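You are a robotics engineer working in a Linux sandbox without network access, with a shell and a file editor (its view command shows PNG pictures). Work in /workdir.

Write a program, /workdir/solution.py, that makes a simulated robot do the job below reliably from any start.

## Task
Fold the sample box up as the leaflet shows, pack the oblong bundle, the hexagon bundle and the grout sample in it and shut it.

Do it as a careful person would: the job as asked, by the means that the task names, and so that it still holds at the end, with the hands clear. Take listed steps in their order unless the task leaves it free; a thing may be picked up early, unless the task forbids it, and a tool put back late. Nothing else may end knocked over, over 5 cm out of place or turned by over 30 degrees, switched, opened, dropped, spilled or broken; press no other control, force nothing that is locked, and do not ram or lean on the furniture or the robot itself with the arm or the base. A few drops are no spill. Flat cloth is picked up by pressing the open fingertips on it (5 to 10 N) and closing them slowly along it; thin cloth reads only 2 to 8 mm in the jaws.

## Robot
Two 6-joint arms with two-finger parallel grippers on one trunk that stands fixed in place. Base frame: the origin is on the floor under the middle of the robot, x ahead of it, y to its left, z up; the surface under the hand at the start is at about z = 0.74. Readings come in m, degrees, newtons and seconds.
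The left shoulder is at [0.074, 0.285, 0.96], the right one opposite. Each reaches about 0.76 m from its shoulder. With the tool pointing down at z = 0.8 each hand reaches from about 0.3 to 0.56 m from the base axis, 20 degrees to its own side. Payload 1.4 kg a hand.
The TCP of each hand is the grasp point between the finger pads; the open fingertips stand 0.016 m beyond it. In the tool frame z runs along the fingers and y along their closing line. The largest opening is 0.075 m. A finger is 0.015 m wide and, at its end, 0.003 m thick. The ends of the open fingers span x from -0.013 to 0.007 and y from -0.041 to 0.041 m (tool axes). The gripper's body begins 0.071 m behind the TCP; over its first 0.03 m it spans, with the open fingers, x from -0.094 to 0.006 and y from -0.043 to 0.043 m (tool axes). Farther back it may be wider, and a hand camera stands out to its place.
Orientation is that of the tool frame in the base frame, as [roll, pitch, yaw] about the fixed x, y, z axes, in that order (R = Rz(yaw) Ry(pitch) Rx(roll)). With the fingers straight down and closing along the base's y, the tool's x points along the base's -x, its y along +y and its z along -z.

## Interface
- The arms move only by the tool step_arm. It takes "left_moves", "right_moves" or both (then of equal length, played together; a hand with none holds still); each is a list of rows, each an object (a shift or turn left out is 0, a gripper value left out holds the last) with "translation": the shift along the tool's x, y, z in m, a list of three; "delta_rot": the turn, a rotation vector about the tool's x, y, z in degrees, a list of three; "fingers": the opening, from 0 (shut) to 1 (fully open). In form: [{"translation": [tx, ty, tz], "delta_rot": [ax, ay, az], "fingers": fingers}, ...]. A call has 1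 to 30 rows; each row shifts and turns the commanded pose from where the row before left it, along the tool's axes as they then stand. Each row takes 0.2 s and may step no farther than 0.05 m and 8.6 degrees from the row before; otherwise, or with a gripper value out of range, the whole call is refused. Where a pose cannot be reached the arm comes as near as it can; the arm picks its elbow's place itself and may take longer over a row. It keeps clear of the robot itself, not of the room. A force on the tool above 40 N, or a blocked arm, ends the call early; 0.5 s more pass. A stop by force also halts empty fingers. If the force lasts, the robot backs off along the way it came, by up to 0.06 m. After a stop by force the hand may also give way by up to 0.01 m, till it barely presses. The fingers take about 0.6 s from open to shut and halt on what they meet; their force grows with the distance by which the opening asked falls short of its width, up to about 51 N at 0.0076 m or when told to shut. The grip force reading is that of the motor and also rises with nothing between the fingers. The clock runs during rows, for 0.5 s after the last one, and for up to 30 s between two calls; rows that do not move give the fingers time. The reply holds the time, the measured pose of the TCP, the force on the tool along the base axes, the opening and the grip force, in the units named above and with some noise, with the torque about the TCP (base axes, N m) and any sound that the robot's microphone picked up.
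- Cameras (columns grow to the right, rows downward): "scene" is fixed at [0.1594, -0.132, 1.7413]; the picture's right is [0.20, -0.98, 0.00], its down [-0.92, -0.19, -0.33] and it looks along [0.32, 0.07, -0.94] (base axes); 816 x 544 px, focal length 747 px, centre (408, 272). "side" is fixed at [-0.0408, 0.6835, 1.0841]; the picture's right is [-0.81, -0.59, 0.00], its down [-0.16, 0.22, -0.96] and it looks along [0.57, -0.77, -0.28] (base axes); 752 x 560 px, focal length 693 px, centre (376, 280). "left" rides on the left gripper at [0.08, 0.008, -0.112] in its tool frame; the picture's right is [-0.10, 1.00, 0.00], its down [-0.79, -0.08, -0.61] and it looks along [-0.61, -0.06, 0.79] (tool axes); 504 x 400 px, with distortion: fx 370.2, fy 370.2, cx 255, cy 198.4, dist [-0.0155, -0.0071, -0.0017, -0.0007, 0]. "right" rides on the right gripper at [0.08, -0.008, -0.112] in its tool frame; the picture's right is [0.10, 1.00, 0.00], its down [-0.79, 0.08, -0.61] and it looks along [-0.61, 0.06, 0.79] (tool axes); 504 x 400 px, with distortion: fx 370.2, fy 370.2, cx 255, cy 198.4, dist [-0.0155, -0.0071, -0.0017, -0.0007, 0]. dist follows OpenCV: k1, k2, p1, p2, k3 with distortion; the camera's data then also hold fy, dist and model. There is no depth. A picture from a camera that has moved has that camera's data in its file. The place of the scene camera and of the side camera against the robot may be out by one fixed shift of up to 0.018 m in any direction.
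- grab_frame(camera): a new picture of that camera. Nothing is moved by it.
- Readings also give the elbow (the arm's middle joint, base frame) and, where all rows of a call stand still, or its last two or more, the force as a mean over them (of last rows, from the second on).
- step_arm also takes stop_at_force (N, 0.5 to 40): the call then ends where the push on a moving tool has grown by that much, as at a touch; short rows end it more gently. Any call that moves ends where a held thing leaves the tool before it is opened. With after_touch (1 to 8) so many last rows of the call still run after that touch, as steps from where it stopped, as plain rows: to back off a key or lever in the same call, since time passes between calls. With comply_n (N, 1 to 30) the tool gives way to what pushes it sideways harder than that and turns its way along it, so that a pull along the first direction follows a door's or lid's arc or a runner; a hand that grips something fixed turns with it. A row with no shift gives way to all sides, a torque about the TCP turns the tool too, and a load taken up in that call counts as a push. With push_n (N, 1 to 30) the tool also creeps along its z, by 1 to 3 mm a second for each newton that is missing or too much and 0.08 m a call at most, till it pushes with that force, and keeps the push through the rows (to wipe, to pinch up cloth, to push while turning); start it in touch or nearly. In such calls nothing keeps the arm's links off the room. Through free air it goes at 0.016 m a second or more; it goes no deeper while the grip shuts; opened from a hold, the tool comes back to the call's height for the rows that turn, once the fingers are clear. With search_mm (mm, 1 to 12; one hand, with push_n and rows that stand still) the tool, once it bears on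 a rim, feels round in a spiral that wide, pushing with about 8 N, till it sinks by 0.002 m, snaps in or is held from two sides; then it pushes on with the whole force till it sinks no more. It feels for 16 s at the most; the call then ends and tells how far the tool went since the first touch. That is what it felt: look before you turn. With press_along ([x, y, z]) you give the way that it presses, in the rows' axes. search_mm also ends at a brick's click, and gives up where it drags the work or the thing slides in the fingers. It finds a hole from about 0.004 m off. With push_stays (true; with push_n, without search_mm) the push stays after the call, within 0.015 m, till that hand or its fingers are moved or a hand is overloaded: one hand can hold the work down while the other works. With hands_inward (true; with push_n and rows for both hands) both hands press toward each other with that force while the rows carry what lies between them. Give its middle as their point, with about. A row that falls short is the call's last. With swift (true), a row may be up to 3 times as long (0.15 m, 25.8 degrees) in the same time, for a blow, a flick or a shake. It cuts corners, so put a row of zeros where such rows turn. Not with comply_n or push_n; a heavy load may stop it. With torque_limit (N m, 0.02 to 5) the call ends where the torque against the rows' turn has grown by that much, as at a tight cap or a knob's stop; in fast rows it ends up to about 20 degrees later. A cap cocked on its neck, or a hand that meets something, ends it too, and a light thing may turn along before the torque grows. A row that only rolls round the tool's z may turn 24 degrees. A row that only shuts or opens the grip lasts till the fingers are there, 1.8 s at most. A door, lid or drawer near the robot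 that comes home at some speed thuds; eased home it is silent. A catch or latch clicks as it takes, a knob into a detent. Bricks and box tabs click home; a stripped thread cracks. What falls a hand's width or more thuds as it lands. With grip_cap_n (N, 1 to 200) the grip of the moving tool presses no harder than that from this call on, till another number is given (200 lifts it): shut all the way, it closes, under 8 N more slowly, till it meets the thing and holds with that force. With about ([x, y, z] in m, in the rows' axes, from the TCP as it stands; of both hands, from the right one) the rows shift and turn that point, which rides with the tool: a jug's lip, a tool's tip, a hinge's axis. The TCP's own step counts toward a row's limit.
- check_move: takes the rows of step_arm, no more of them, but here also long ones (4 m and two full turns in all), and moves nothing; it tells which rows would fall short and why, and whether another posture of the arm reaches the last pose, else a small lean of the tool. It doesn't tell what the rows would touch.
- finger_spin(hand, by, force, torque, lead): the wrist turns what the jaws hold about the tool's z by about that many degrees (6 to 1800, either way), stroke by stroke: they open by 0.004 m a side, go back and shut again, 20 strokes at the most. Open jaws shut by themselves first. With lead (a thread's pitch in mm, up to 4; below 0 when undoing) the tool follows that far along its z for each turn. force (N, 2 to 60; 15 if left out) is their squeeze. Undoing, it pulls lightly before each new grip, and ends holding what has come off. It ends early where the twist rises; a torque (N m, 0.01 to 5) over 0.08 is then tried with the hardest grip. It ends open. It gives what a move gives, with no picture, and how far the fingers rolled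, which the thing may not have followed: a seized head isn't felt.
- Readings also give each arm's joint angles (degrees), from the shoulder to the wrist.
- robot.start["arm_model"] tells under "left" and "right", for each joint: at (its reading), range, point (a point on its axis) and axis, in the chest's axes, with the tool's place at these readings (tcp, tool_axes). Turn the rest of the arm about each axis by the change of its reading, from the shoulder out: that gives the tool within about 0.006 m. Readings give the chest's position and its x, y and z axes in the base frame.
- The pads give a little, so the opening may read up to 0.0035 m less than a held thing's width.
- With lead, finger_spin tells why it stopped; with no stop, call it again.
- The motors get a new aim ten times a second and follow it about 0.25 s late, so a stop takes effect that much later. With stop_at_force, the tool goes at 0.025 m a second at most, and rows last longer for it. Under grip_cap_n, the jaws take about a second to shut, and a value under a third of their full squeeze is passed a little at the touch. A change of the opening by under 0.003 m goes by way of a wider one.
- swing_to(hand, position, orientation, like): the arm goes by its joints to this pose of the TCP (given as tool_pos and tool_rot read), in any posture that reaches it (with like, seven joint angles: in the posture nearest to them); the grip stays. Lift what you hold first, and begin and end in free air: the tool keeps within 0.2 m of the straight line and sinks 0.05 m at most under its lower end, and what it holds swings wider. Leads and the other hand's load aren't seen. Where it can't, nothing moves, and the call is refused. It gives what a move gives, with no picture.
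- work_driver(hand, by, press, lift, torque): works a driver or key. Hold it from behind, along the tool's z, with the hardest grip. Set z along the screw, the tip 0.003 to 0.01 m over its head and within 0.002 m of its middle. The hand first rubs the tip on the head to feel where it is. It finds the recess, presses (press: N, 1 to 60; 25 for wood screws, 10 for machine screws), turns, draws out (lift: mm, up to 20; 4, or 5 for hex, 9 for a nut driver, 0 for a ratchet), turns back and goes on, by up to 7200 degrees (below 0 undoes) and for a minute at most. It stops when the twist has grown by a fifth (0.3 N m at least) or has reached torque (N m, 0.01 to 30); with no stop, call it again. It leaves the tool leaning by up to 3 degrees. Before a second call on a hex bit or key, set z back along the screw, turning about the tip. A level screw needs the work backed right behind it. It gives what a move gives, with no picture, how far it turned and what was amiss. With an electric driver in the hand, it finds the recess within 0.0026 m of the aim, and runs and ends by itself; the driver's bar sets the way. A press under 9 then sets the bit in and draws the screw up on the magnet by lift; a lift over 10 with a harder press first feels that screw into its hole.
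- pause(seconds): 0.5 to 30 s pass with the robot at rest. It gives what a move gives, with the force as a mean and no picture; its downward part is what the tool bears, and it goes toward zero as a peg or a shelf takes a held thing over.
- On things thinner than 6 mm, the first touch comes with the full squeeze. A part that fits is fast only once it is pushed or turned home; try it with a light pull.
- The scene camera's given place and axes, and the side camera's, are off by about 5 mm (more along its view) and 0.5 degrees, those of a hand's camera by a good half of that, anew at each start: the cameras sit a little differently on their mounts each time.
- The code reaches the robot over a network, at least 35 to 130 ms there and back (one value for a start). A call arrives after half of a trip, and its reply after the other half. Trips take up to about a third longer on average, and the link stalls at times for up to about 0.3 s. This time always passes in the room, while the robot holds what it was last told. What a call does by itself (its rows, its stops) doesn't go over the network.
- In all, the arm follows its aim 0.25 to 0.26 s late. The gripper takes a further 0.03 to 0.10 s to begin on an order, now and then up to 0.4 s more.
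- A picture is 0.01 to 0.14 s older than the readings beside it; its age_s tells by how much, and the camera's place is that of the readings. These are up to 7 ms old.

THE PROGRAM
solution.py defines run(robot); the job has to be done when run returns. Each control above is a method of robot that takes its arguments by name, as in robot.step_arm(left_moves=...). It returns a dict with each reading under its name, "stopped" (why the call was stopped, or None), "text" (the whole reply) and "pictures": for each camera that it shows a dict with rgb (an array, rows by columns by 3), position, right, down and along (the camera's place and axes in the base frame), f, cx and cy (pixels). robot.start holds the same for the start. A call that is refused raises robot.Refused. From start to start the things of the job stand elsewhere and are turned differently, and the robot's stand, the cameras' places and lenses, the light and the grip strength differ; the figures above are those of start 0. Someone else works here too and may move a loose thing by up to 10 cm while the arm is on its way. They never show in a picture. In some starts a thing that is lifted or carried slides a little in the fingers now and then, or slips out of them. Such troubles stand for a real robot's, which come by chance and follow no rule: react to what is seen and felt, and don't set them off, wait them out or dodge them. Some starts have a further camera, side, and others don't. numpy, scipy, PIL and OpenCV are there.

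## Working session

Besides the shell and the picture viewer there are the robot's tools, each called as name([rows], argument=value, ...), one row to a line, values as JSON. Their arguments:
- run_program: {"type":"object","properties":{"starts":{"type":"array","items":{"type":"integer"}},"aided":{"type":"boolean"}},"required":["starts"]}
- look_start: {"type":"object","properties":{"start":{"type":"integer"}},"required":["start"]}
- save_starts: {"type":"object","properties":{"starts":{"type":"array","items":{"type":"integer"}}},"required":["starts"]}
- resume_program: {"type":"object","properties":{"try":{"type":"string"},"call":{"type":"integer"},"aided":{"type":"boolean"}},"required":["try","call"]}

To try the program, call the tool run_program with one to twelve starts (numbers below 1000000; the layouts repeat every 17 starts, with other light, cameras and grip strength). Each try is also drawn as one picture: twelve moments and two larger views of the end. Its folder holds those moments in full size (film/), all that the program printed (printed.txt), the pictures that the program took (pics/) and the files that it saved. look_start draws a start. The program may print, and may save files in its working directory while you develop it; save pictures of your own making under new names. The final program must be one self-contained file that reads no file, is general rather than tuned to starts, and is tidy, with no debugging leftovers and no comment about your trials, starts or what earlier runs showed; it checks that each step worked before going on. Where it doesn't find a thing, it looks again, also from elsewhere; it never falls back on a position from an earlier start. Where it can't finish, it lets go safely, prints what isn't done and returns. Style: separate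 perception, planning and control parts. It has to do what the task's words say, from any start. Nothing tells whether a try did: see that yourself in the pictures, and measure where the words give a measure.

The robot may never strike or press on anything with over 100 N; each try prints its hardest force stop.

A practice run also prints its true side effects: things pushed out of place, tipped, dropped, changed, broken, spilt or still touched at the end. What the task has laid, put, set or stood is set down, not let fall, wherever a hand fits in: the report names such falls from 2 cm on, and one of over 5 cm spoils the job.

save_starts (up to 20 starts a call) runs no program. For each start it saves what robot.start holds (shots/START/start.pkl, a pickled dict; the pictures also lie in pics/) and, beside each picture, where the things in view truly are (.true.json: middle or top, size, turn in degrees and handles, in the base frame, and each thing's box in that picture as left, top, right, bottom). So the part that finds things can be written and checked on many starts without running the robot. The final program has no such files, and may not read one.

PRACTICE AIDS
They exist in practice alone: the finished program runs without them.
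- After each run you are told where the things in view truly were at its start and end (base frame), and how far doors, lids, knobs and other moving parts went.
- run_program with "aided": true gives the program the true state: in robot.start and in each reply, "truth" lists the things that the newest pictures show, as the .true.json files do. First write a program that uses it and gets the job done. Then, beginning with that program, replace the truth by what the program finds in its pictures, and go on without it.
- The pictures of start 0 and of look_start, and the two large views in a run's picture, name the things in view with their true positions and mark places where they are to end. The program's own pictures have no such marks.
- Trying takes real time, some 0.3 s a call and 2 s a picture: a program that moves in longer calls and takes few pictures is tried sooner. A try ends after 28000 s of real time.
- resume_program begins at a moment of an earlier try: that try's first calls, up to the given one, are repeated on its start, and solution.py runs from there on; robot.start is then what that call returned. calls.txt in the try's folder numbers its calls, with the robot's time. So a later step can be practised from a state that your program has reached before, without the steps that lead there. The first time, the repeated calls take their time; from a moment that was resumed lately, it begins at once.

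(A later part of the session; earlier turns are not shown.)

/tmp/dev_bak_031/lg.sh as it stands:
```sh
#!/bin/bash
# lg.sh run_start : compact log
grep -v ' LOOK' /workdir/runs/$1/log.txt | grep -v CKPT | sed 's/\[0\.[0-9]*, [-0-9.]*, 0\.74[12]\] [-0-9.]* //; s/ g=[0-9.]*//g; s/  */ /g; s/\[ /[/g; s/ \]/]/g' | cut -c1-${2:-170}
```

View /tmp/m.png

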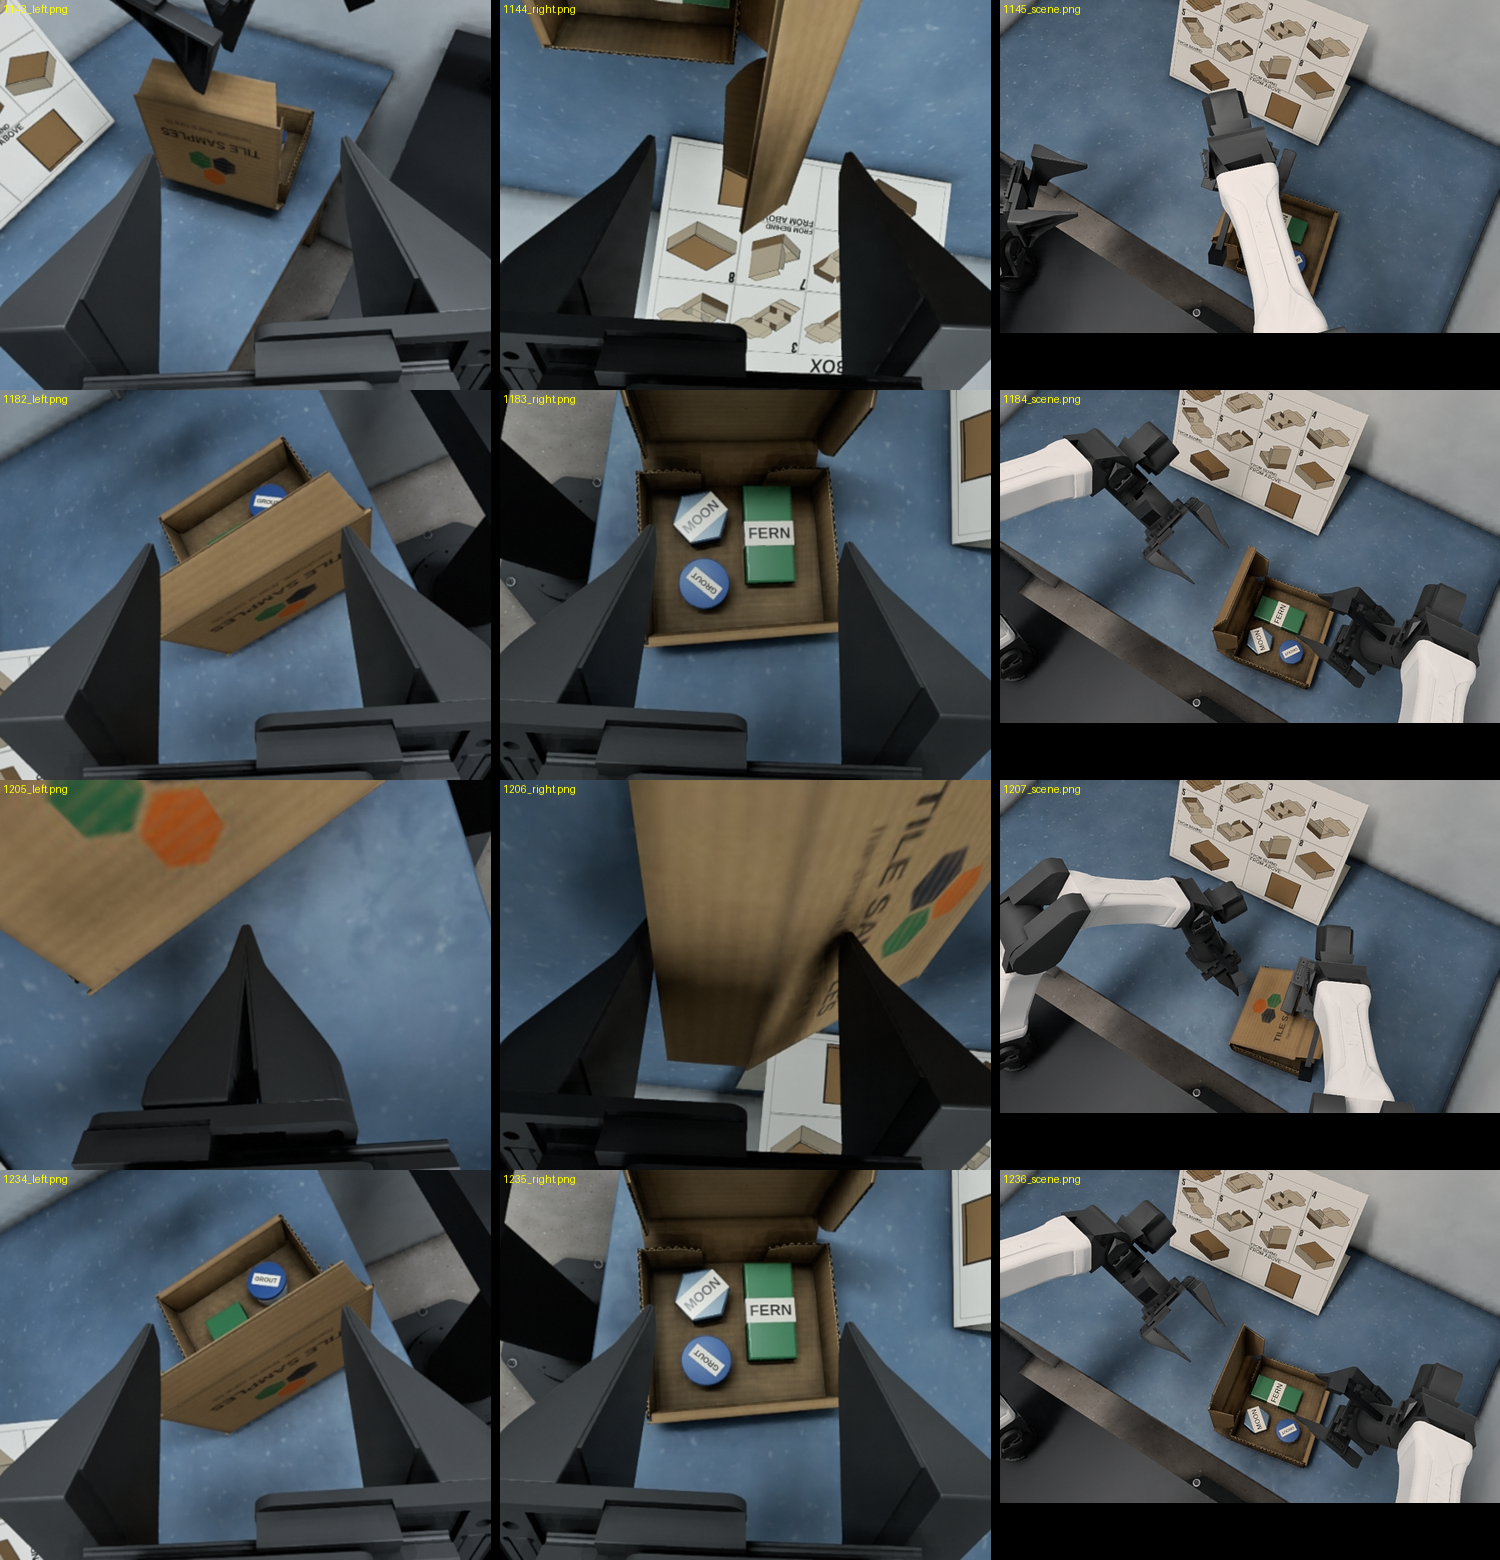

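```bash
cd /workdir; cat dev/ld.sh dev/ls.sh dev/lg.sh dev/mk.sh; cat dev/devj.py; grep -n -B14 -A3 "blocked" runs/045_start25/log.txt | cut -c1-220 | head -60
```

```text
#!/bin/bash
# only outcomes and troubles
/workdir/dev/lg.sh $1 $2 | grep -v -e '^P ' -e '^ ' -e '^[0-9]* L ' | sed 's/^DONE the /+/; s/^DONE /+/; s/ t=.*//' | tr '\n' '|'; echo
#!/bin/bash
/workdir/dev/lg.sh $1 $2 | grep -v -e SPOT -e ' pinched' -e ' turned' -e '[0-9] back ' -e taken -e ' put ' -e 'P [0-9]* carry' -e ' L '
#!/bin/bash
# lg.sh run_start [width] : compact log
grep -v -e "\['hardest press" /workdir/runs/$1/log.txt | sed "s/, 'hardest press[^']*'//; s/array//g; s/\.\([] ]\)/\1/g; s/  */ /g; s/\[ /[/g; s/ \]/]/g; s/ tilt=/ t/g; s/ az=/ a/g; s/ x=/ x/g; s/ at=/ /g; s/ c=/ /g; s/miss=//g; s/ CHECK//; s/PLAN/P/; s/ LOOK/ L/; s/hand out of reach, approached as far as the arm can/OOR/; s/; the commanded pose is now the measured one//; s/ (the readings are from after the stop)//; s/the force on the tool passed its limit/FORCE/" | cut -c1-${2:-130}
#!/bin/bash
cd /workdir/dev; cat kin.py model.py shape.py see.py track.py place.py plan.py ctl.py job.py devh.py devj.py "$@" > ../solution.py; python3 -m py_compile ../solution.py

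def say(o):
    if o is None: return '-'
    R=o.keys[1][:3,:3];return f"{o.hand[0]} c={o.cost:.2f} at={np.round(np.array(o.made_of[1] if isinstance(o.made_of,tuple) else o.made_of)*1000)} tilt={tilt_of(R):.0f} az={np.degrees(np.arctan2(-R[1,2],-R[0,2])):.0f} x={np.degrees(np.arctan2(R[1,0],R[0,0])):.0f}"
import os,glob
Base=Job
class Dev(Base):
    def __init__(s,robot):
        spy=Spy(robot);Base.__init__(s,spy);s.spy=spy;s.seen=[];s.T={}
    def view(s,*a):
        v=Base.view(s,*a);s.seen.append(v);s.T.update(s.spy.fresh);return v
    def look(s,*c):
        s.seen,s.T,before=[],{},(s.belief.mean.copy(),s.belief.cov.copy());Base.look(s,*c);record(s.rig,s.seen,before,s.T)
    def trace_thing(s,v,n,q,F):
        t=s.spy.fresh.get(n);print('  SPOT',v.name,n[0],'%.2f'%q,(1000*F[:2,3]).round(),t and ((1000*(F[:2,3]-t['centre'][:2])).round(),round(wrap(2*(rotvec(F[:3,:3])[2]-t['yaw']))/2)))
    quiet=('down','nipped','held','outside')
    def check(s,tag):
        if tag in s.quiet: return
        T={}
        if s.spy.start.get('truth') and tag in('tucked','closed','squeezed','pressed','over'):
            for h in HANDS: s.rig.view(h);T.update(s.spy.fresh)
        print('  CHECK',s.spy.n,tag,' '.join(f"{short(k)}={t['now']:.0f}" for k,t in sorted(T.items()) if k in CREASES and abs(t['now']-s.belief.angle(k))>2),s.rig.clicks,*(f'{h[0]}: w={1000*s.rig.hands[h].width:.1f} miss={(1000*s.belief.box()[:3,:3].T@s.rig.miss(h)).round()}' for h in HANDS if s.rig.hands[h].last and s.rig.tool(h)[2,3]<TABLE+.1))
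    watch=()
    def trace(s,goal,end,lag,step,h):
        if not s.watch: return
        R=s.belief.box()[:3,:3].T;n=s.spy.n;T={}
        for c in (h,other(h)):
            if all(k in T for k in s.watch): break
            s.rig.view(c);T.update(s.spy.fresh)
        I=lambda v:' '.join('%.0f'%x for x in v)
        print(f'   {n} {goal*1000:.0f}/{end*1000:.0f} at',I(1000*apply(inv(s.belief.box())@s.rig.tool(h),step.at)),'FF',R@step.force,'miss',I(1000*R@s.rig.miss(h,step.at)),'w%.0f'%(1000*s.rig.hands[h].width),'|',I(T.get(k,{}).get('now',np.nan) for k in s.watch))
    def tuck(s):
        s.watch=('flap','lid','back') if s.spy.start.get('truth') else ()
        try: Base.tuck(s)
        finally: s.watch=()
    def report(s,c,cost,w,h): print('PLAN',s.spy.n,c,'%.2f'%cost,say(w),'|',say(h))
    def ensure(s,what,*a,**k):
        try: Base.ensure(s,what,*a,**k)
        finally: print('DONE',what,s.spy.n,'t=%d'%s.spy.r['time_s'],'cpu=%d'%time.process_time())
Job=Dev
138-  CHECK 582 pinched  2 l: w=2.2 miss=[1. 1. 1.]
139-587 LOOK lrs 76-2 12-0 124-20  box 5 -4 -1 
140-PLAN 587 lift near wing 27 0.05 l c=0.05 at=[-62. 248.   3.] tilt=7 az=106 x=82 | -
141-592 LOOK rls 88-1 70-1 150-9  box 5 -4 -1 
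142-595 LOOK ls 48-1 166-0  box 5 -4 0 
143-  CHECK 602 rolled  2 l: w=49.6 miss=[-3. -2.  5.]
144-607 LOOK lrs 56-0 86-1 150-7  box 5 -4 0 nw=19/17
145-  >> 609 ["right hand would fall short: row 14 (row 14: the arm would meet the robot's body; short by 0.036 m and 0.0 degrees; no clear posture reaches the last pose from here; it does with the tool turned by [26.0, 
146-  >> 610 ["right hand would fall short: row 14, 15 (row 14: the arm would meet the robot's body; short by 0.052 m and 0.0 degrees; no clear posture reaches the last pose from here; it does with the tool turned by [10
147-  >> 611 ["right hand would fall short: row 14 (row 14: the arm would meet the robot's body; short by 0.036 m and 0.0 degrees; no clear posture reaches the last pose from here; it does with the tool turned by [26.0, 
148-  >> 612 ["right hand would fall short: row 14, 15 (row 14: the arm would meet the robot's body; short by 0.052 m and 0.0 degrees; no clear posture reaches the last pose from here; it does with the tool turned by [10
149-  >> 613 ["right hand would fall short: row 14, 15 (row 14: the arm would meet the robot's body; short by 0.052 m and 0.0 degrees; no clear posture reaches the last pose from here; it does with the tool turned by [10
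150-PLAN 614 near wing 7.62 l c=1.59 at=200.0 tilt=8 az=180 x=-112 | r c=4.22 at=[ 48. 178.   3.] tilt=45 az=-90 x=-139
151-620 LOOK lrs 55-0 82-0 95-3  box 5 -4 0 
152:  >> 626 ['stopped in row 1 (right hand): the arm was blocked (hand on something outside); the commanded pose is now the measured one']
153:the near wing: a move was stopped: stopped in row 1 (right hand): the arm was blocked (hand on something outside); the commanded pose is now the measured one
154-632 LOOK lrs 104-0 134-0 162-0  box 5 -5 0 nbe=88/88 nw=20/18 fbe=88/88 fw=101/99
155-PLAN 633 near wing 2.71 r c=1.12 at=200.0 tilt=32 az=-135 x=-105 | l c=0.21 at=[ 20. 225.   3.] tilt=12 az=60 x=-89
156-639 LOOK rls 64-0 88-0 186-0  box 5 -5 0 
```

```bash
cd /workdir; cat dev/ctl.py; cat dev/tips.py dev/calls.py
```

```text
# ----------------------------------------------------------------------------- control

FRICTION_LAG = np.array([0.3, 0.8, 0.6, 0.6, 0.5, 0.5])


def as_row(change, fingers):
    return {"translation": change[:3, 3].tolist(), "delta_rot": rotvec(change[:3, :3]).tolist(), "fingers": fingers}


class Step:
    """A true pose for the tool, the force it is to exert there (at a point given in tool axes) and its opening."""

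    def __init__(self, tool, force=(0, 0, 0), at=(0, 0, TIP), fingers=None):
        self.tool, self.force, self.at, self.fingers = tool, np.array(force, float), np.array(at, float), fingers

    def rows_to(self, other, speed):
        way = np.linalg.norm(other.tool[:3, 3] - self.tool[:3, 3])
        angle = np.linalg.norm(rotvec(self.tool[:3, :3].T @ other.tool[:3, :3]))
        way = max(way, 0 if None in (self.fingers, other.fingers) else abs(self.fingers - other.fingers) * OPEN / 2)
        return max(way / (0.2 * speed), angle / min(8.0, 2.5 + 40 * speed), np.linalg.norm(other.force - self.force) / 5, 1)

    def toward(self, other, share):
        mix = lambda a, b: a + (b - a) * share
        fingers = other.fingers if None in (self.fingers, other.fingers) else mix(self.fingers, other.fingers)
        return Step(blend(self.tool, other.tool, share), mix(self.force, other.force), mix(self.at, other.at), fingers)


class Hand:
    """One arm: turns true poses into commands, making up for its joints' offsets, friction and softness."""

    def __init__(self, name, arm, reading):
        self.name, self.arm = name, arm
        self.read(reading)
        self.command, self.aimed, self.way = self.reading, self.joints, np.zeros(6)
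        self.lag = np.array([-FRICTION_LAG, FRICTION_LAG])
        self.trim = np.zeros(6)
        self.last, self.asked = None, 1.0

    def read(self, reply):
        angles = Rot.from_euler("xyz", reply[self.name + "_tool_rot"], degrees=True)
        self.reading = pose(angles.as_matrix(), reply[self.name + "_tool_pos"])
        self.joints = self.arm.inverse(self.reading)[0][0]
        self.width, self.squeeze = reply[self.name + "_width"], reply[self.name + "_finger_force"]
        self.force, self.posture = np.array(reply[self.name + "_force"]), list(reply[self.name + "_joint angles"])

    def load(self, joints, step):
        """The joints' deflection (degrees) that exerts the step's force."""
        points, axes = self.arm.axes(joints)
        return np.cross(axes, apply(step.tool, step.at) - points) @ step.force / STIFFNESS

    def force_for(self, shift):
        """The force that would bend the arm so far at the last step's point."""
        points, axes = self.arm.axes(self.joints)
        levers = np.cross(axes, apply(self.last.tool, self.last.at) - points)
        return np.linalg.solve(levers.T / np.degrees(STIFFNESS) @ levers + 0.0003 * np.eye(3), shift)

    def row(self, step, error):
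        true = self.arm.inverse(step.tool)[0][0]
        joints = true - error
        change = joints - self.aimed
        self.way = np.clip(self.way + change / 0.15, -1, 1)
        self.trim *= np.exp(-np.abs(change) / 3)
        self.aimed, self.last = joints, step
        lead = self.lag[0] + (self.lag[1] - self.lag[0]) * (self.way + 1) / 2
        limits = self.arm.range
        goal = np.clip(joints + lead + self.trim + self.load(true, step), limits[:, 0] + 0.3, limits[:, 1] - 0.3)
        return self.arm.forward(goal)


class Rig:
    """The robot with what it believes: moves both arms along true poses and takes pictures."""

    def __init__(self, robot):
        self.robot, start = robot, robot.start
        chest = pose(np.array(start["chest axes"]).T, start["chest position"])
        self.hands = {h: Hand(h, Arm(start["arm_model"][h], chest), start) for h in HANDS}
        self.casts = dict.fromkeys(("scene", *HANDS), (-1, None))
        mounts = {h: inv(self.hands[h].reading) @ View(h, start["pictures"][h]).given for h in HANDS}
        self.belief = Belief({h: self.hands[h].arm for h in HANDS}, mounts)
        self.clicks, self.bumps, self.unsure = 0, 0, set()

    def tool(self, name):
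        hand = self.hands[name]
        return hand.arm.forward(hand.joints + self.belief.joint_error(name))

    def view(self, camera, picture=None):
        if picture is None:
            reply = self.robot.grab_frame(camera=camera)
            self.listen(reply)
            picture = reply["pictures"][camera]
        if self.casts[camera][0] < 12000:
            self.casts[camera] = max(self.casts[camera], View(camera, picture).cast(), key=lambda cast: cast[0])
        view = View(camera, picture, cast=self.casts[camera][1])
        if camera in HANDS:
            view.joints = self.hands[camera].arm.inverse(view.given @ inv(self.belief.mounts[camera]))[0][0]
        return view

    def _fill(self, ways, speed):
        """Steps at the rows' pace, blended between the given ones; a shorter way waits at its end."""
        before = {name: self.hands[name].last or Step(self.tool(name)) for name in ways}
        steps = {name: [] for name in ways}
        for k in range(max(map(len, ways.values()))):
            after = {name: way[min(k, len(way) - 1)] for name, way in ways.items()}
            count = int(np.ceil(max(before[name].rows_to(after[name], speed) for name in ways) - 1e-6))
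            for name in ways:
                steps[name] += [before[name].toward(after[name], (i + 1) / count) for i in range(count)]
            before = after
        return steps

    def move(self, speed=0.15, options=None, **ways):
        """Move one hand or both through their steps. Tells why the move was stopped, if it was."""
        steps = self._fill({name: [s if isinstance(s, Step) else Step(s) for s in (way if isinstance(way, list) else [way])]
                            for name, way in ways.items()}, speed)
        goals, before = {}, {name: self.hands[name].joints for name in steps}
        for name, way in steps.items():
            hand, error = self.hands[name], self.belief.joint_error(name)
            goals[name] = [(hand.row(step, error), step.fingers) for step in way]
        stop = self._send(goals, options or {})
        for name in steps:
            self.belief.arm_moved(name, float(np.exp(-np.abs(self.hands[name].joints - before[name]).max() / 40)))
        return stop

    def _send(self, goals, options):
        rows = {name: [] for name in goals}
        for goal in zip(*goals.values()):
            deltas = [inv(self.hands[name].command) @ T for name, (T, _) in zip(goals, goal)]
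            parts = int(max(max(np.linalg.norm(D[:3, 3]) / 0.049, np.linalg.norm(rotvec(D[:3, :3])) / 8.5) for D in deltas)) + 1
            for name, (T, fingers) in zip(goals, goal):
                hand = self.hands[name]
                origin = hand.command
                if fingers is not None and (abs(fingers - hand.asked) * OPEN > 0.0031 or fingers in (0, 1)):
                    hand.asked = float(0 if fingers < 0.042 else 1 if fingers > 0.958 else fingers)
                for i in range(parts):
                    target = blend(origin, T, (i + 1) / parts)
                    D, hand.command = inv(hand.command) @ target, target
                    rows[name].append(as_row(D, hand.asked))
        for first in range(0, len(next(iter(rows.values()))), 30):
            reply = self.robot.step_arm(**{n + "_moves": r[first:first + 30] for n, r in rows.items()}, **options)
            self.note(reply)
            if reply["stopped"] or "out of reach" in reply["text"]:
                self.unsure = set(HANDS) - set(goals if "is now the measured one" in reply["text"] else ())
                self.regain()
                self.bumps += not reply["stopped"]
                return reply["stopped"] or "out of reach"
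        return None

    def objects_to(self, ways, lead=0):
        """Whether the robot would cut these ways short to keep clear of itself; with lead, so many rows get it there first."""
        rows = {}
        for name, way in ways.items():
            hand, picks = self.hands[name], np.unique(np.linspace(0, len(way) - 1, 28 - lead).astype(int))
            joints = hand.arm.inverse(np.array(way)[picks])[0] - self.belief.joint_error(name)
            poses = [hand.command] + [hand.arm.forward(q) for q in (*np.linspace(hand.aimed, joints[0], lead + 1)[1:], *joints)]
            rows[name + "_moves"] = [as_row(inv(A) @ B, hand.asked) for A, B in zip(poses, poses[1:])]
        try:
            short = re.findall(r"fall short: row ([\d, ]+)", self.robot.check_move(**rows)["text"])
        except self.robot.Refused:
            return not lead
        return any(int(row) > lead for row in re.findall(r"\d+", " ".join(short)))

    def wait(self, seconds):
        self.note(self.robot.pause(seconds=seconds))

    def listen(self, reply):
        self.clicks += sum(line.count("click") for line in reply["text"].splitlines() if line.startswith("heard"))

    def note(self, reply):
        self.listen(reply)
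        for hand in self.hands.values():
            hand.read(reply)

    def regain(self):
        """After a call that was cut short, make the measured poses the commanded ones, where the robot hasn't done so."""
        for hand in self.hands.values():
            hand.command = hand.reading
        for name, hand in self.hands.items():
            if name in self.unsure:
                angles = Rot.from_matrix(hand.command[:3, :3]).as_euler("xyz", degrees=True).tolist()
                try:
                    self.note(self.robot.swing_to(hand=name, position=hand.command[:3, 3].tolist(), orientation=angles, like=hand.posture))
                    self.unsure.discard(name)
                except self.robot.Refused as refusal:
                    print("the %s arm's command is uncertain: %s" % (name, refusal))
            hand.aimed, hand.way, hand.trim, hand.last = hand.joints, np.zeros(6), np.zeros(6), Step(self.tool(name))

    def learn_friction(self, name):
        """After a free move: what each joint still lacks tells its friction in the direction it came from."""
        hand = self.hands[name]
        lack = np.clip(hand.aimed - hand.joints + hand.trim, -0.6, 0.6)
        hand.lag += 0.3 * lack * np.array([hand.way < -0.99, hand.way > 0.99])
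        hand.trim -= 0.3 * lack * (np.abs(hand.way) > 0.99)

    def miss(self, name, point=(0, 0, TIP)):
        return apply(self.hands[name].last.tool, point) - apply(self.tool(name), point)

    def settle(self, *names, within=0.0015, tries=3):
        """Nudge the joints that rest off their aim until the fingertips are where they were sent."""
        for _ in range(tries):
            goals = {}
            for name in names:
                if np.linalg.norm(self.miss(name)) > within:
                    hand, error = self.hands[name], self.belief.joint_error(name)
                    hand.row(hand.last, error)
                    lack = hand.aimed - hand.joints
                    lack = np.clip(lack, -1, 1) * (np.abs(lack) > 0.08)
                    same = np.sign(lack) * hand.way > 0.5
                    hand.trim += np.where(same, lack, 0.3 * lack)
                    hand.way = np.where(same | (lack == 0), hand.way, np.clip(hand.way + 1.4 * np.sign(lack), -1, 1))
                    goals[name] = [(hand.row(hand.last, error), None)]
            if not goals:
                return
            self._send(goals, {})
# tips.py run a b hand : fingertips in the believed box frame
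import sys,gzip,glob,pickle,re
exec(open('/workdir/dev/calls.py').read().split("if __name__")[0])
run,a,b,h=sys.argv[1],int(sys.argv[2]),int(sys.argv[3]),{'l':'left','r':'right'}[sys.argv[4]]
S=int(run.split('start')[1]);C=calls(run)
fs=sorted(glob.glob(f'/workdir/runs/{run}/w*.pkl.gz'))
rig=rig0(S if S<17 else 0);B=rig.belief
for n in range(a,b+1):
    f=[f for f in fs if int(f[-11:-7])<n][-1];W=pickle.load(gzip.open(f));B.mean=W['after'][0]
    if n in C:
        k,kw,r=C[n];H=rig.hands[h];H.read(r);T=inv(B.box())@rig.tool(h)
        print(n,k[:4],*[(1000*apply(T,[0,s*H.width/2,TIP])).round().astype(int) for s in (-1,1)],'w%.0f'%(1000*H.width),'F',(B.box()[:3,:3].T@H.force).round())
import sys,pickle,glob
exec(open('/workdir/dev/off.py').read())
def calls(run):
    f=open(glob.glob(f'/workdir/runs/{run}/calls.pkl')[0],'rb');out={}
    while 1:
        try: n,k,kw,r=pickle.load(f);out[n]=(k,kw,r)
        except EOFError: return out
if __name__=='__main__':
    C=calls(sys.argv[1])
    for n in range(int(sys.argv[2]),int(sys.argv[3])+1):
        if n in C:
            k,kw,r=C[n];print(n,k,{a:(len(b) if isinstance(b,list) else b) for a,b in kw.items()},r['time_s'],r['stopped'])
            for h in HANDS: print('    ',h[0],np.array(r[h+'_tool_pos'])*1000,r[h+'_tool_rot'],r[h+'_force'],r[h+'_joint angles'],r[h+'_width'])
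```

```bash
cd /workdir; sed -n 47,212p dev/plan.py; sed -n 312,404p dev/plan.py; sed -n 635,705p dev/plan.py
```

```text
class Scene:
    """The arms, the table, the leaflet, the loose things and the box, as the planner takes them."""

    def __init__(self, arms, eye, table, leaflet, things, box, angles, whim=0, bumps=0):
        self.arms, self.eye, self.table, self.leaflet = arms, eye, table, leaflet
        self.things, self.box, self.angles, self.whim, self.loads = things, box, angles, whim, {}
        self.wary, self.allows = 0.02 * min(bumps, 3), lambda worker, holder: True
        deep, wide, high = LEAFLET
        stand = block(leaflet, (0, -wide / 2 - 0.015, 0), (deep, wide / 2 + 0.015, high))
        for row, x in ((0, deep), (3, 0)):
            normal = leaflet[:3, :3] @ unit([high * np.sign(x - deep / 2), 0, deep / 2])
            stand[row] = [*normal, normal @ apply(leaflet, [x, 0, 0])]
        corner = table[0]
        self.walls = [block(corner, (-0.015, -2, -1), (2, 3, 2)), block(corner, (-3, -2, -1), (2, 0.02, 2))]
        self.fixed = [stand, block(np.eye(4), (-0.1, -0.45, 0.8), (0.172, 0.45, 0.895)), *self.walls]
        self.top = block(np.eye(4), (-1, -2, 0), (2, 2, TABLE))

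    def but(self, **changes):
        other = copy.copy(self)
        other.__dict__.update(changes)
        return other

    def on_table(self, points):
        """How far inside the table's outline these points lie."""
        corner, size = self.table
        inward = apply(inv(corner), points[..., :3])[..., :2] * [-1, 1]
        return np.minimum(inward, size - inward).min(-1)

    def loose(self):
        """The things that are not in the box."""
        return {name: frame for name, frame in self.things.items() if not is_inside(self.box, frame)}

    def resting_height(self, name, place):
        """How high a thing's middle lies at this place: on the table, or on another thing."""
        under = [frame[2, 3] + ITEMS[k][2] / 2 for k, frame in self.things.items()
                 if k != name and (np.abs(apply(inv(frame), place)) < ITEMS[k] / 2 + 0.012)[:2].all()]
        return max([TABLE, *under]) + ITEMS[name][2] / 2

    def solids(self, angles=None, touched=()):
        """The solids that the fingers must keep off, and those that they may touch."""
        frames = panel_frames({**self.angles, **(angles or {})})
        parts = {name: block(self.box @ frames[name], [*ring.min(0), 0], [*ring.max(0), CARD])
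                 for name, (*_, ring) in PANELS.items()}
        parts.update({name: block(frame, -ITEMS[name] / 2, ITEMS[name] / 2) for name, frame in self.things.items()})
        flat = [name for name in frames if apply(frames[name], at_height(PANELS[name][3], 0))[:, 2].max() < 0.006]
        touched = {*touched, *(flat if "table" in touched else ())}
        parts["table"] = self.top
        return (self.fixed + [solid for name, solid in parts.items() if name not in touched],
                [solid for name, solid in parts.items() if name in touched])

    def balls(self, hand, tools, width):
        parts = [hand_balls(tools, width), arm_balls(self.arms[hand].inverse(tools)[2])]
        return np.concatenate(parts + ([carried(tools, self.loads[hand])] if hand in self.loads else []), 1)

    def room(self, hand, balls, angles=None, touched=()):
        """Room around the fingers and around the rest of the arm."""
        off, met = self.solids(angles, touched)
        trunk = np.concatenate([balls[:, HAND_BALLS:HAND_BALLS + 5], np.tile([*BASES[hand], 0.05], (len(balls), 1, 1))], 1)
        body = balls[:, FINGER_BALLS:HAND_BALLS]
        own = np.linalg.norm(body[:, :, None, :3] - trunk[:, None, :, :3], axis=3) - body[..., 3:] - trunk[:, None, :, 3]
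        rest = np.minimum(gaps(balls[:, FINGER_BALLS:], off + met), own.min((1, 2)) - 0.012)
        return gaps(balls[:, :FINGER_BALLS], off), rest


# ----------------------------------------------------------------------------- planning: choosing how to hold the hands

class Option:
    """One hand's way through a piece of work: its key poses in the box frame and what they were made from."""

    def __init__(self, hand, cost, keys, balls, made_of):
        self.hand, self.cost, self.keys, self.made_of = hand, cost, keys, made_of
        self.commands, self.balls, self.sweeps = keys, balls, balls


def orientations(tilts, turns=16):
    """Tool axes for fingers that point down, leaning by these angles toward all sides."""
    around = [turn(Z, a) for a in np.arange(turns) * 360 / turns]
    leans = [side @ turn(Y, tilt) @ -Z for tilt in tilts for side in (around if tilt else around[:1])]
    return np.array([aim(along, side @ X) for along in leans for side in around])


def tool_poses(axes, tips, tip=(0, 0, TIP)):
    """Poses with these axes that put a point of the tool at these places."""
    T = np.zeros((*np.broadcast_shapes(axes.shape[:-2], tips.shape[:-1]), 4, 4))
    T[..., :3, :3], T[..., :3, 3], T[..., 3, 3] = axes, tips - axes @ np.array(tip, float), 1
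    return T


def raised(tools, by):
    return shifted(tools, by * Z)


def strain_cost(scene, hand, tools, press):
    """Pressing down needs a command far beyond the hand, which must stay in range and off the robot."""
    arm = scene.arms[hand]
    command = arm.strained(tools, -press * Z)
    way = np.linalg.norm(command[:, :3, 3] - tools[:, :3, 3], axis=1)
    angle = np.degrees(Rot.from_matrix(command[:, :3, :3] @ tools[:, :3, :3].transpose(0, 2, 1)).magnitude())
    room = gaps(carried(command, BODY), [TRUNK])
    lead = shortfall(-np.maximum(way / 0.125, angle / 23), -1, -0.6)
    return lead + shortfall(room, 0.005, 0.02 + scene.wary) + shortfall(arm.inverse(command)[1], 1, 6)


def options(scene, keys, checks, cost, made_of, hands=HANDS, count=12, tried=260, presses=()):
    """The best and unlike ones among many ways (n, k, 4, 4); checks tell each key's width, creases and contacts,
    presses at which keys the hand bears down and how hard.
    After a failed try the scene's whim stirs the costs, so that the next one goes another way."""
    found = []
    cost = cost + 0.35 * min(scene.whim, 2) * np.random.default_rng(scene.whim).random(len(cost))
    for hand in hands:
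        index = np.flatnonzero(np.isfinite(cost))
        tools = scene.box @ keys[index]
        joints, margin, skeleton = scene.arms[hand].inverse(tools)
        joints, shape = joints.reshape(*tools.shape[:2], 6), tools.shape[:2]
        total = cost[index] + shortfall(margin.reshape(shape).min(1, initial=90), 5, 22)
        total[np.abs(np.diff(joints, axis=1)).max((1, 2), initial=0) > 100] = np.inf
        able = np.isfinite(total)
        if presses and able.any():
            total[able] += np.max([strain_cost(scene, hand, tools[able, k], press) for k, press in presses], 0)
        marks = np.concatenate([tools[:, 1, :3, 3] + tools[:, 1, :3, :3] @ p for p in ([0.08, 0, -0.11], [-0.04, 0, -0.17])], 1)
        best = unlike(total, marks, tried, 0.03)
        if not len(best):
            continue
        balls, fingers, rest = [], [], []
        for k, (width, angles, touched) in enumerate(checks):
            balls.append(scene.balls(hand, tools[best, k], width))
            for values, value in zip((fingers, rest), scene.room(hand, balls[-1], angles, touched)):
                values.append(value)
        total = total[best] + shortfall(np.min(fingers, 0), 0.002, 0.012) + shortfall(np.min(rest, 0), 0.005, 0.025)
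        found += [Option(hand, total[i], keys[index[best[i]]], np.concatenate([b[i] for b in balls]), made_of[index[best[i]]])
                  for i in unlike(total, marks[best], count, 0.05)]
    return sorted(found, key=lambda option: option.cost)


def unlike(cost, marks, count, apart):
    cost, chosen = cost.copy(), []
    while len(chosen) < count and np.isfinite(cost).any():
        chosen.append(int(cost.argmin()))
        cost[((marks - marks[chosen[-1]]) ** 2).sum(1) < apart ** 2] = np.inf
    return np.array(chosen, int)


def best_alone(found):
    return min(((option.cost, option) for option in found), key=lambda plan: plan[0], default=(np.inf, None))


def best_pair(scene, workers, holders, extra):
    """The worker and the holder that keep clear of each other at the least cost and that the robot allows, with that cost."""
    for refusals in range(7):
        best, care = (np.inf, None, None), refusals + 50 * scene.wary
        for worker in workers:
            others = [(h, worker.cost + h.cost + extra(worker, h)) for h in holders if h.hand != worker.hand]
            for first in range(0, len(others), 20):
                batch = [(holder, cost) for holder, cost in others[first:first + 20] if cost < best[0]]
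                if batch:
                    room = ball_gaps(np.array([holder.balls[::2] for holder, _ in batch]), worker.balls[::2])
                    for (holder, cost), penalty in zip(batch, (2 + care) * shortfall(room, 0.022, 0.07 + 0.01 * care)):
                        best = min(best, (cost + penalty, worker, holder), key=lambda pair: pair[0])
        if best[1] is None or scene.allows(*best[1:]):
            return best
        for option in best[1:]:
            option.cost += 0.5
    return np.inf, None, None


# ----------------------------------------------------------------------------- planning: folds


def holders(scene, spots, states, workers):
    """Ways for the workers' other hand to press the box onto the table at one of these places."""
    hands = [hand for hand in HANDS if any(worker.hand != hand for worker in workers)]
    spots = at_height(spots, CARD)
    spots = spots[scene.on_table(apply(scene.box, spots)) > 0.02]
    axes, tips = np.repeat(HOLDS, len(spots), 0), np.tile(spots, (len(HOLDS), 1))
    lowest = np.repeat(np.einsum("nj,mj->nm", HOLDS[:, 2], SHUT_FINGERS).min(1), len(spots))
    down = tool_poses(axes, tips - lowest[:, None] * Z)
    keys = np.stack([raised(down, HOVER)] + [down] * len(states), 1)
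    checks = [(0, None, ())] + [(0, angles, ("table",)) for angles in states]
    found = options(scene, keys, checks, (tilt_of(axes) / 45) ** 2, tips, hands, count=90, tried=320, presses=[(-1, HOLD_PRESS)])
    for option in found:
        strained = scene.arms[option.hand].strained(scene.box @ option.keys[1:2], -HOLD_PRESS * Z)
        option.commands = np.array([option.keys[0], option.keys[1], inv(scene.box) @ strained[0]])
        option.balls = np.vstack([option.balls[:2 * len(option.balls) // len(checks)],
                                  scene.balls(option.hand, strained, 0)[0, FINGER_BALLS:]])
    return found


def straddling(axes, outward, inner_tips, roll, width):
    """Open hands across a crease, rolled inward about the fingertip that stands inside it."""
    axes = turn(np.cross(outward, Z), roll) @ axes
    inner = -np.sign(axes[..., 1] @ outward)[..., None] * axes[..., 1] * width / 2 + TIP * axes[..., 2]
    return tool_poses(axes, inner_tips + 0.0062 * np.abs(axes[..., 2:, 0]) * Z - inner, (0, 0, 0))


def plan_lift(scene, crease):
    """A hand that stands across the panel's crease, nips its cut edge and rolls it up, and how hard it can press then.
    The nip holds best where the fingertip's square corner is its lowest and meets the edge first."""
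    fold = FOLDS[crease]
    stances = [(s, yaw, lean) for s in (-1, 1) for yaw in (8, 2, 15) for lean in (7, 13, 19, 25, 31, 0)]
    level = np.array([aim(-Z, s * fold.along - np.tan(np.radians(yaw)) * fold.outward) @ turn(Y, -lean) for s, yaw, lean in stances])
    places = np.linspace(fold.places[0], fold.places[-1], 5)
    axes = np.repeat(level, len(places), 0)
    tips = fold.edge + (0.006 - OPEN) * fold.outward + np.outer(np.tile(places, len(level)), fold.along) + CARD * Z
    keys = np.stack([straddling(axes, fold.outward, tips, roll, OPEN) for roll in (-3, -3, fold.roll / 2, fold.roll)], 1)
    keys[:, 0, 2, 3] += HOVER
    cost = np.repeat([(lean / 30) ** 2 + abs(yaw - 8) / 20 + 1.8 * (lean <= 0) for _, yaw, lean in stances], len(places))
    cost += shortfall(scene.on_table(apply(scene.box, tips)), 0.015, 0.03)
    checks = [(OPEN, None, ())] + [(OPEN, None, ["table", *fold.family])] * 3
    best = (np.inf, None, 0)
    for rolled, dearer in ((NIP_PRESS, 0), (22, 1), (18, 2.2)):
        if dearer < best[0]:
            presses = [(1, min(NIP_PRESS, rolled + 5) - 1), (-1, rolled - 1)]
            best = min(best, (*best_alone(options(scene, keys, checks, cost + dearer, tips, count=1, presses=presses)), rolled),
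                       key=lambda plan: plan[0])
    return best


def grid(us, vs):
    return np.array([(u, v) for u in us for v in vs])


def pushers(scene, fold, states):
    """Shut hands that push a panel through these states."""
    cost = (tilt_of(LEANS) / 45) ** 2 + shortfall(fold.ramp(LEANS), -12, 14)
    leans, cost = LEANS[np.isfinite(cost)], cost[np.isfinite(cost)]
    axes, place = np.repeat(leans, len(fold.places), 0), np.tile(fold.places, len(leans))
    tips = np.stack([fold.tips(axes, state, place, fold.depth) for state in states], 1)
    outside, above = fold.berth(states[0])
    start = tips[:, 0] + outside * fold.outward
    keys = tool_poses(axes[:, None], np.concatenate([start[:, None], start[:, None], tips], 1))
    keys[:, 0, 2, 3] += np.maximum(above - start[:, 2], 0.04)
    checks = [(0, None, ())] + [(0, state, ["table", *fold.family]) for state in states[:1] + states]
    return options(scene, keys, checks, np.repeat(cost, len(fold.places)), place)


def plan_fold(scene, crease, states):
    """A worker that pushes the panel through these states, and a holder."""
    fold = FOLDS[crease]
    workers = pushers(scene, fold, states)
    if "wing" in crease or crease == "flap":
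        spots = grid((-0.048, -0.02, 0.02, 0.048), (0.178, 0.2, 0.225))
    else:
        spots = grid((-0.05, -0.025, 0, 0.025, 0.05), (-0.042, -0.03) if crease == "back" else (-0.055, -0.025, 0, 0.03, 0.06))
    spots = spots[((at_height(spots, 0) - fold.edge) @ fold.outward > -0.18) | (crease in ("front", "back"))]
    held = holders(scene, spots, [states[0], states[len(states) // 2], states[-1]], workers)
    return best_pair(scene, workers, held, lambda worker, holder: 2 * float(
        shortfall(-abs(holder.made_of @ fold.along - worker.made_of), -0.065, -0.01)))


def is_flat(angles, crease, least=0.0115):
    """Whether a panel's edge lies too low for a finger to get under it."""
    return FOLDS[crease].corner(angles, 0.0)[2] < least


def folding_cost(scene, crease, over):
    lift = plan_lift(scene, crease)[0] if is_flat(scene.angles, crease) else 0.0
    lifted = {**scene.angles, crease: max(scene.angles[crease], 14)}
    return lift + plan_fold(scene, crease, FOLDS[crease].states(lifted, over, 5))[0] if np.isfinite(lift) else lift

STANDS = np.array([(x, y, yaw) for x in np.arange(0.29, 0.48, 0.02) for y in np.arange(-0.16, 0.21, 0.03)
                   for yaw in range(-30, 61, 10)])
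STAND_SCALE, DRAG_TURN = np.array([1.6, 1.0, 0.0035]), 10
# Stands (x, y, yaw) at which both arms reach a piece of work well; the search for one begins near them.
HANDY = {
    "near": [(0.41, 0.02, 20), (0.39, 0.03, 40)],
    "far": [(0.33, 0.02, 20), (0.36, 0.03, 40), (0.33, 0.02, -15)],
    "near front ear": [(0.37, 0.02, 10), (0.4, 0.03, 40)],
    "far front ear": [(0.36, 0.0, 5), (0.35, -0.08, 35)],
    "near back ear": [(0.38, 0.03, 0), (0.43, 0.06, 20)],
    "far back ear": [(0.37, 0.04, 5), (0.38, 0.07, 20)],
    "front": [(0.38, 0.01, 0), (0.35, 0.05, 20), (0.39, 0.0, 40)],
    "roll": [(0.36, -0.02, 5), (0.34, -0.02, 20)],
    "near wing": [(0.43, -0.07, 0), (0.39, -0.14, -10)],
    "far wing": [(0.41, -0.05, 20), (0.43, 0.0, 40)],
    "flap": [(0.4, -0.06, 0), (0.42, -0.04, 20)],
    "lid": [(0.39, -0.07, 0), (0.39, 0.0, -15)],
    "back": [(0.41, -0.07, 5), (0.41, 0.0, 20)],
    "pack": [(0.38, -0.04, 20), (0.37, 0.05, 30)],
    "shut": [(0.38, -0.11, 10), (0.38, -0.04, 35)],
}


def standing(stands):
    stands = np.atleast_2d(stands)
    return tool_poses(Rot.from_euler("z", stands[:, 2:], degrees=True).as_matrix(), at_height(stands[:, :2], TABLE), (0, 0, 0))


def stand_of(box):
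    return np.array([*box[:2, 3], rotvec(box[:3, :3])[2]])


def free_slides(scene, goals):
    """Which of these stands the box reaches in a straight slide, well on the table and clear of all that is on it."""
    frames = np.array(list(panel_frames(scene.angles).values()))[EDGES.panel[::5]]
    rim = np.einsum("nij,nj->ni", frames[:, :3, :3], at_height(EDGES.point[::5], CARD)) + frames[:, :3, 3]
    feet = at_height(np.vstack([oblong(0.085, 0.08), [(0, 0.2 * (scene.angles["back"] < 10))]]), 0)
    solids = scene.fixed + [block(frame, -ITEMS[name] / 2, ITEMS[name] / 2) for name, frame in scene.loose().items()]

    def rooms(stands):
        edge = carried(standing(stands), at_height(rim, 0.002))
        borne = scene.on_table(carried(standing(stands), at_height(feet, 0))).min(1)
        return np.stack([gaps(edge, solids), borne, edge[..., 0].min(1) - 0.06], 1)

    here = stand_of(scene.box)
    free = np.flatnonzero((rooms(goals) > 0.018).all(1))
    for share in (0.12, 0.25, 0.4, 0.6, 0.8):
        free = free[(rooms(here + share * (goals[free] - here)) > np.minimum(rooms(here) - 0.002, 0.014)).all(1)] if len(free) else free
    return np.isin(np.arange(len(goals)), free)


def plan_stand(scene, work, cost_of, good, tried=16):
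    """The stand to slide the box to for a piece of work, or None if it does as well where it is."""
    best = (cost_of(scene), None)
    if best[0] < good + 0.5:
        return None
    apart = lambda stand: np.linalg.norm((STANDS - stand) * STAND_SCALE, axis=1)
    order = np.min([apart(stand) + 0.02 * k for k, stand in enumerate(HANDY[work])], 0) + 0.12 * apart(stand_of(scene.box))
    order[~free_slides(scene, STANDS)] = np.inf
    if not standing_walls(scene.angles):
        order[np.abs(STANDS[:, 2] - stand_of(scene.box)[2]) > DRAG_TURN] = np.inf
    for k, stand in enumerate(STANDS[unlike(order, STANDS * STAND_SCALE, tried, 0.045)]):
        cost = cost_of(scene.but(box=standing(stand)[0]))
        if cost + 0.5 < best[0]:
            best = (cost + 0.5, stand)
        if best[0] < good + 0.5 + 0.12 * k:
            break
    return best[1]


# ----------------------------------------------------------------------------- planning: the loose things
```

```bash
cd /workdir; for s in 25 26; do dev/lg.sh 045_start$s 170 | grep -e "^P " -e DONE -e blocked | awk '/DONE the inner/{p=1} p' | head -12; echo; done; python3 dev/calls.py 045_start25 621 626; grep -h "near wing [0-9.]* [lr] " runs/04[4-6]*/log.txt | grep -v lift | cut -c1-150
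```

```text
DONE the inner wall 473 t=730 cpu=193
P 473 slide [43 -1 40] 1 0.00 l 0.00 [-122 55 0] t0 a-180 x90 | -
P 486 lift far wing 27 0.15 l 0.15 [62 200 3] t7 a74 x98 | -
P 525 far wing 1.41 l 0.17 248.0 t16 a-0 x133 | r 0.85 [-20 225 3] t24 a-90 x90
DONE the far wing 573 t=859 cpu=220
P 573 slide [43 -7 0] 1 0.00 l 0.00 [-122 55 0] t0 a-0 x90 | -
P 587 lift near wing 27 0.05 l 0.05 [-62 248 3] t7 a106 x82 | -
P 614 near wing 7.62 l 1.59 200.0 t8 a180 x-112 | r 4.22 [48 178 3] t45 a-90 x-139
 >> 626 ['stopped in row 1 (right hand): the arm was blocked (hand on something outside)']
the near wing: a move was stopped: stopped in row 1 (right hand): the arm was blocked (hand on something outside)
P 633 near wing 2.71 r 1.12 200.0 t32 a-135 x-105 | l 0.21 [20 225 3] t12 a60 x-89
DONE the near wing 676 t=1014 cpu=262

DONE the inner wall 457 t=714 cpu=173
P 457 slide [43 -1 40] 1 0.00 l 0.00 [-122 55 0] t0 a-180 x90 | -
P 472 lift far wing 27 0.16 l 0.16 [62 200 3] t7 a74 x98 | -
P 519 far wing 1.24 l 0.17 200.0 t16 a-0 x-133 | r 0.07 [-48 178 3] t12 a-150 x-119
DONE the far wing 566 t=858 cpu=201
P 566 slide [43 -7 0] 1 0.00 l 0.00 [-122 55 0] t1 a-180 x90 | -
P 581 lift near wing 27 0.06 l 0.06 [-62 248 3] t7 a106 x82 | -
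P 618 near wing 6.02 l 1.46 248.0 t24 a90 x-90 | r 2.57 [20 200 3] t36 a-90 x-159
 >> 634 ['stopped in row 1 (right hand): the arm was blocked (hand on something outside)']
the near wing: a move was stopped: stopped in row 1 (right hand): the arm was blocked (hand on something outside)
P 641 near wing 1.78 r 0.93 200.0 t32 a-112 x-58 | l 0.15 [20 225 3] t12 a60 x-89
DONE the near wing 676 t=1019 cpu=237

621 step_arm {'right_moves': 4, 'left_moves': 4} 927.2 None
     l [269.  138.5 836.6] [-174.9, 2.3, -112.9] [1.7, -0.4, 0.2] [30.0, 2.3, 0.0, 136.9, 36.0, 92.9, 96.8] 0.0001
     r [465.1 108.  771.5] [145.9, 32.2, -139.1] [0.9, -0.2, 1.9] [35.6, 68.2, 0.0, 54.5, 28.3, 53.2, -5.7] 0.0
622 step_arm {'right_moves': 6} 929.0 None
     l [269.  138.5 836.6] [-174.8, 2.3, -112.9] [0.8, 0.0, -1.3] [30.0, 2.3, 0.0, 136.9, 36.0, 92.9, 96.8] 0.0001
     r [464.  104.7 755.9] [146.9, 31.3, -138.8] [2.5, 1.9, 15.8] [35.6, 69.6, 0.0, 54.8, 27.6, 54.2, -5.9] 0.0
623 step_arm {'left_moves': 3, 'right_moves': 3} 930.2 None
     l [268.7 139.4 767.8] [-175.3, 2.4, -112.6] [0.6, -1.3, 2.1] [30.0, 15.5, 0.0, 142.7, 17.3, 93.0, 97.1] 0.0001
     r [464.  104.4 755.7] [146.9, 31.3, -138.9] [2.4, 2.0, 17.0] [35.6, 69.6, 0.0, 54.8, 27.6, 54.2, -5.9] 0.0
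624 step_arm {'left_moves': 3, 'right_moves': 3} 931.4 None
     l [269.2 138.6 754.6] [-175.4, 2.4, -112.7] [0.7, -1.9, 5.1] [30.1, 18.7, 0.0, 143.1, 13.9, 93.0, 97.1] 0.0001
     r [464.  104.4 755.7] [146.9, 31.3, -138.9] [1.2, 2.1, 15.0] [35.6, 69.6, 0.0, 54.8, 27.6, 54.2, -5.9] 0.0
625 step_arm {'left_moves': 2, 'right_moves': 2} 932.5 None
     l [281.  138.2 755.9] [-175.2, 2.0, -113.0] [-1.0, 0.5, 0.4] [28.5, 20.0, 0.0, 140.7, 14.8, 92.5, 95.3] 0.0001
     r [462.8 105.  755.3] [146.8, 31.3, -138.8] [2.3, 1.0, 17.1] [35.7, 69.4, 0.0, 55.4, 27.2, 54.1, -5.8] 0.0
626 step_arm {'left_moves': 1, 'right_moves': 1} 933.9 stopped in row 1 (right hand): the arm was blocked (hand on something outside); the commanded pose is now the measured one
     l [279.6 139.4 764.7] [-176.3, 1.3, -112.9] [0.5, 0.0, 1.2] [27.9, 18.4, 0.0, 139.7, 18.4, 91.6, 94.9] 0.0001
     r [468.  111.1 763.5] [145.5, 33.8, -139.1] [0.1, 0.2, -0.2] [35.5, 69.1, 0.0, 55.2, 25.3, 52.6, -5.6] 0.0
PLAN 650 near wing 2.58 r c=1.59 at=200.0 tilt=32 az=-90 x=-36 | l c=0.53 at=[ 48. 200.   3.] tilt=24 az=90 x=125
PLAN 610 near wing 2.16 r c=1.15 at=200.0 tilt=32 az=-112 x=-83 | l c=0.68 at=[ 20. 225.   3.] tilt=24 az=60 x=-85
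PLAN 620 near wing 1.72 r c=0.64 at=200.0 tilt=24 az=-112 x=-62 | l c=0.62 at=[ 20. 225.   3.] tilt=24 az=60 x=-85
PLAN 614 near wing 7.62 l c=1.59 at=200.0 tilt=8 az=180 x=-112 | r c=4.22 at=[ 48. 178.   3.] tilt=45 az=-90 x=-139
PLAN 633 near wing 2.71 r c=1.12 at=200.0 tilt=32 az=-135 x=-105 | l c=0.21 at=[ 20. 225.   3.] tilt=12 az=60 x=-89
PLAN 618 near wing 6.02 l c=1.46 at=248.0 tilt=24 az=90 x=-90 | r c=2.57 at=[ 20. 200.   3.] tilt=36 az=-90 x=-159
PLAN 641 near wing 1.78 r c=0.93 at=200.0 tilt=32 az=-112 x=-58 | l c=0.15 at=[ 20. 225.   3.] tilt=12 az=60 x=-89
PLAN 718 near wing 2.81 r c=0.57 at=200.0 tilt=24 az=-135 x=-109 | l c=0.46 at=[ 20. 225.   3.] tilt=24 az=60 x=124
PLAN 601 near wing 1.76 r c=0.63 at=200.0 tilt=24 az=-112 x=-62 | l c=0.66 at=[ 20. 225.   3.] tilt=24 az=60 x=-85
PLAN 583 near wing 2.65 r c=0.74 at=200.0 tilt=24 az=-112 x=-62 | l c=0.51 at=[ 48. 200.   3.] tilt=24 az=90 x=125
PLAN 650 near wing 1.78 r c=1.02 at=200.0 tilt=32 az=-112 x=-58 | l c=0.61 at=[ 20. 225.   3.] tilt=24 az=60 x=-85
```

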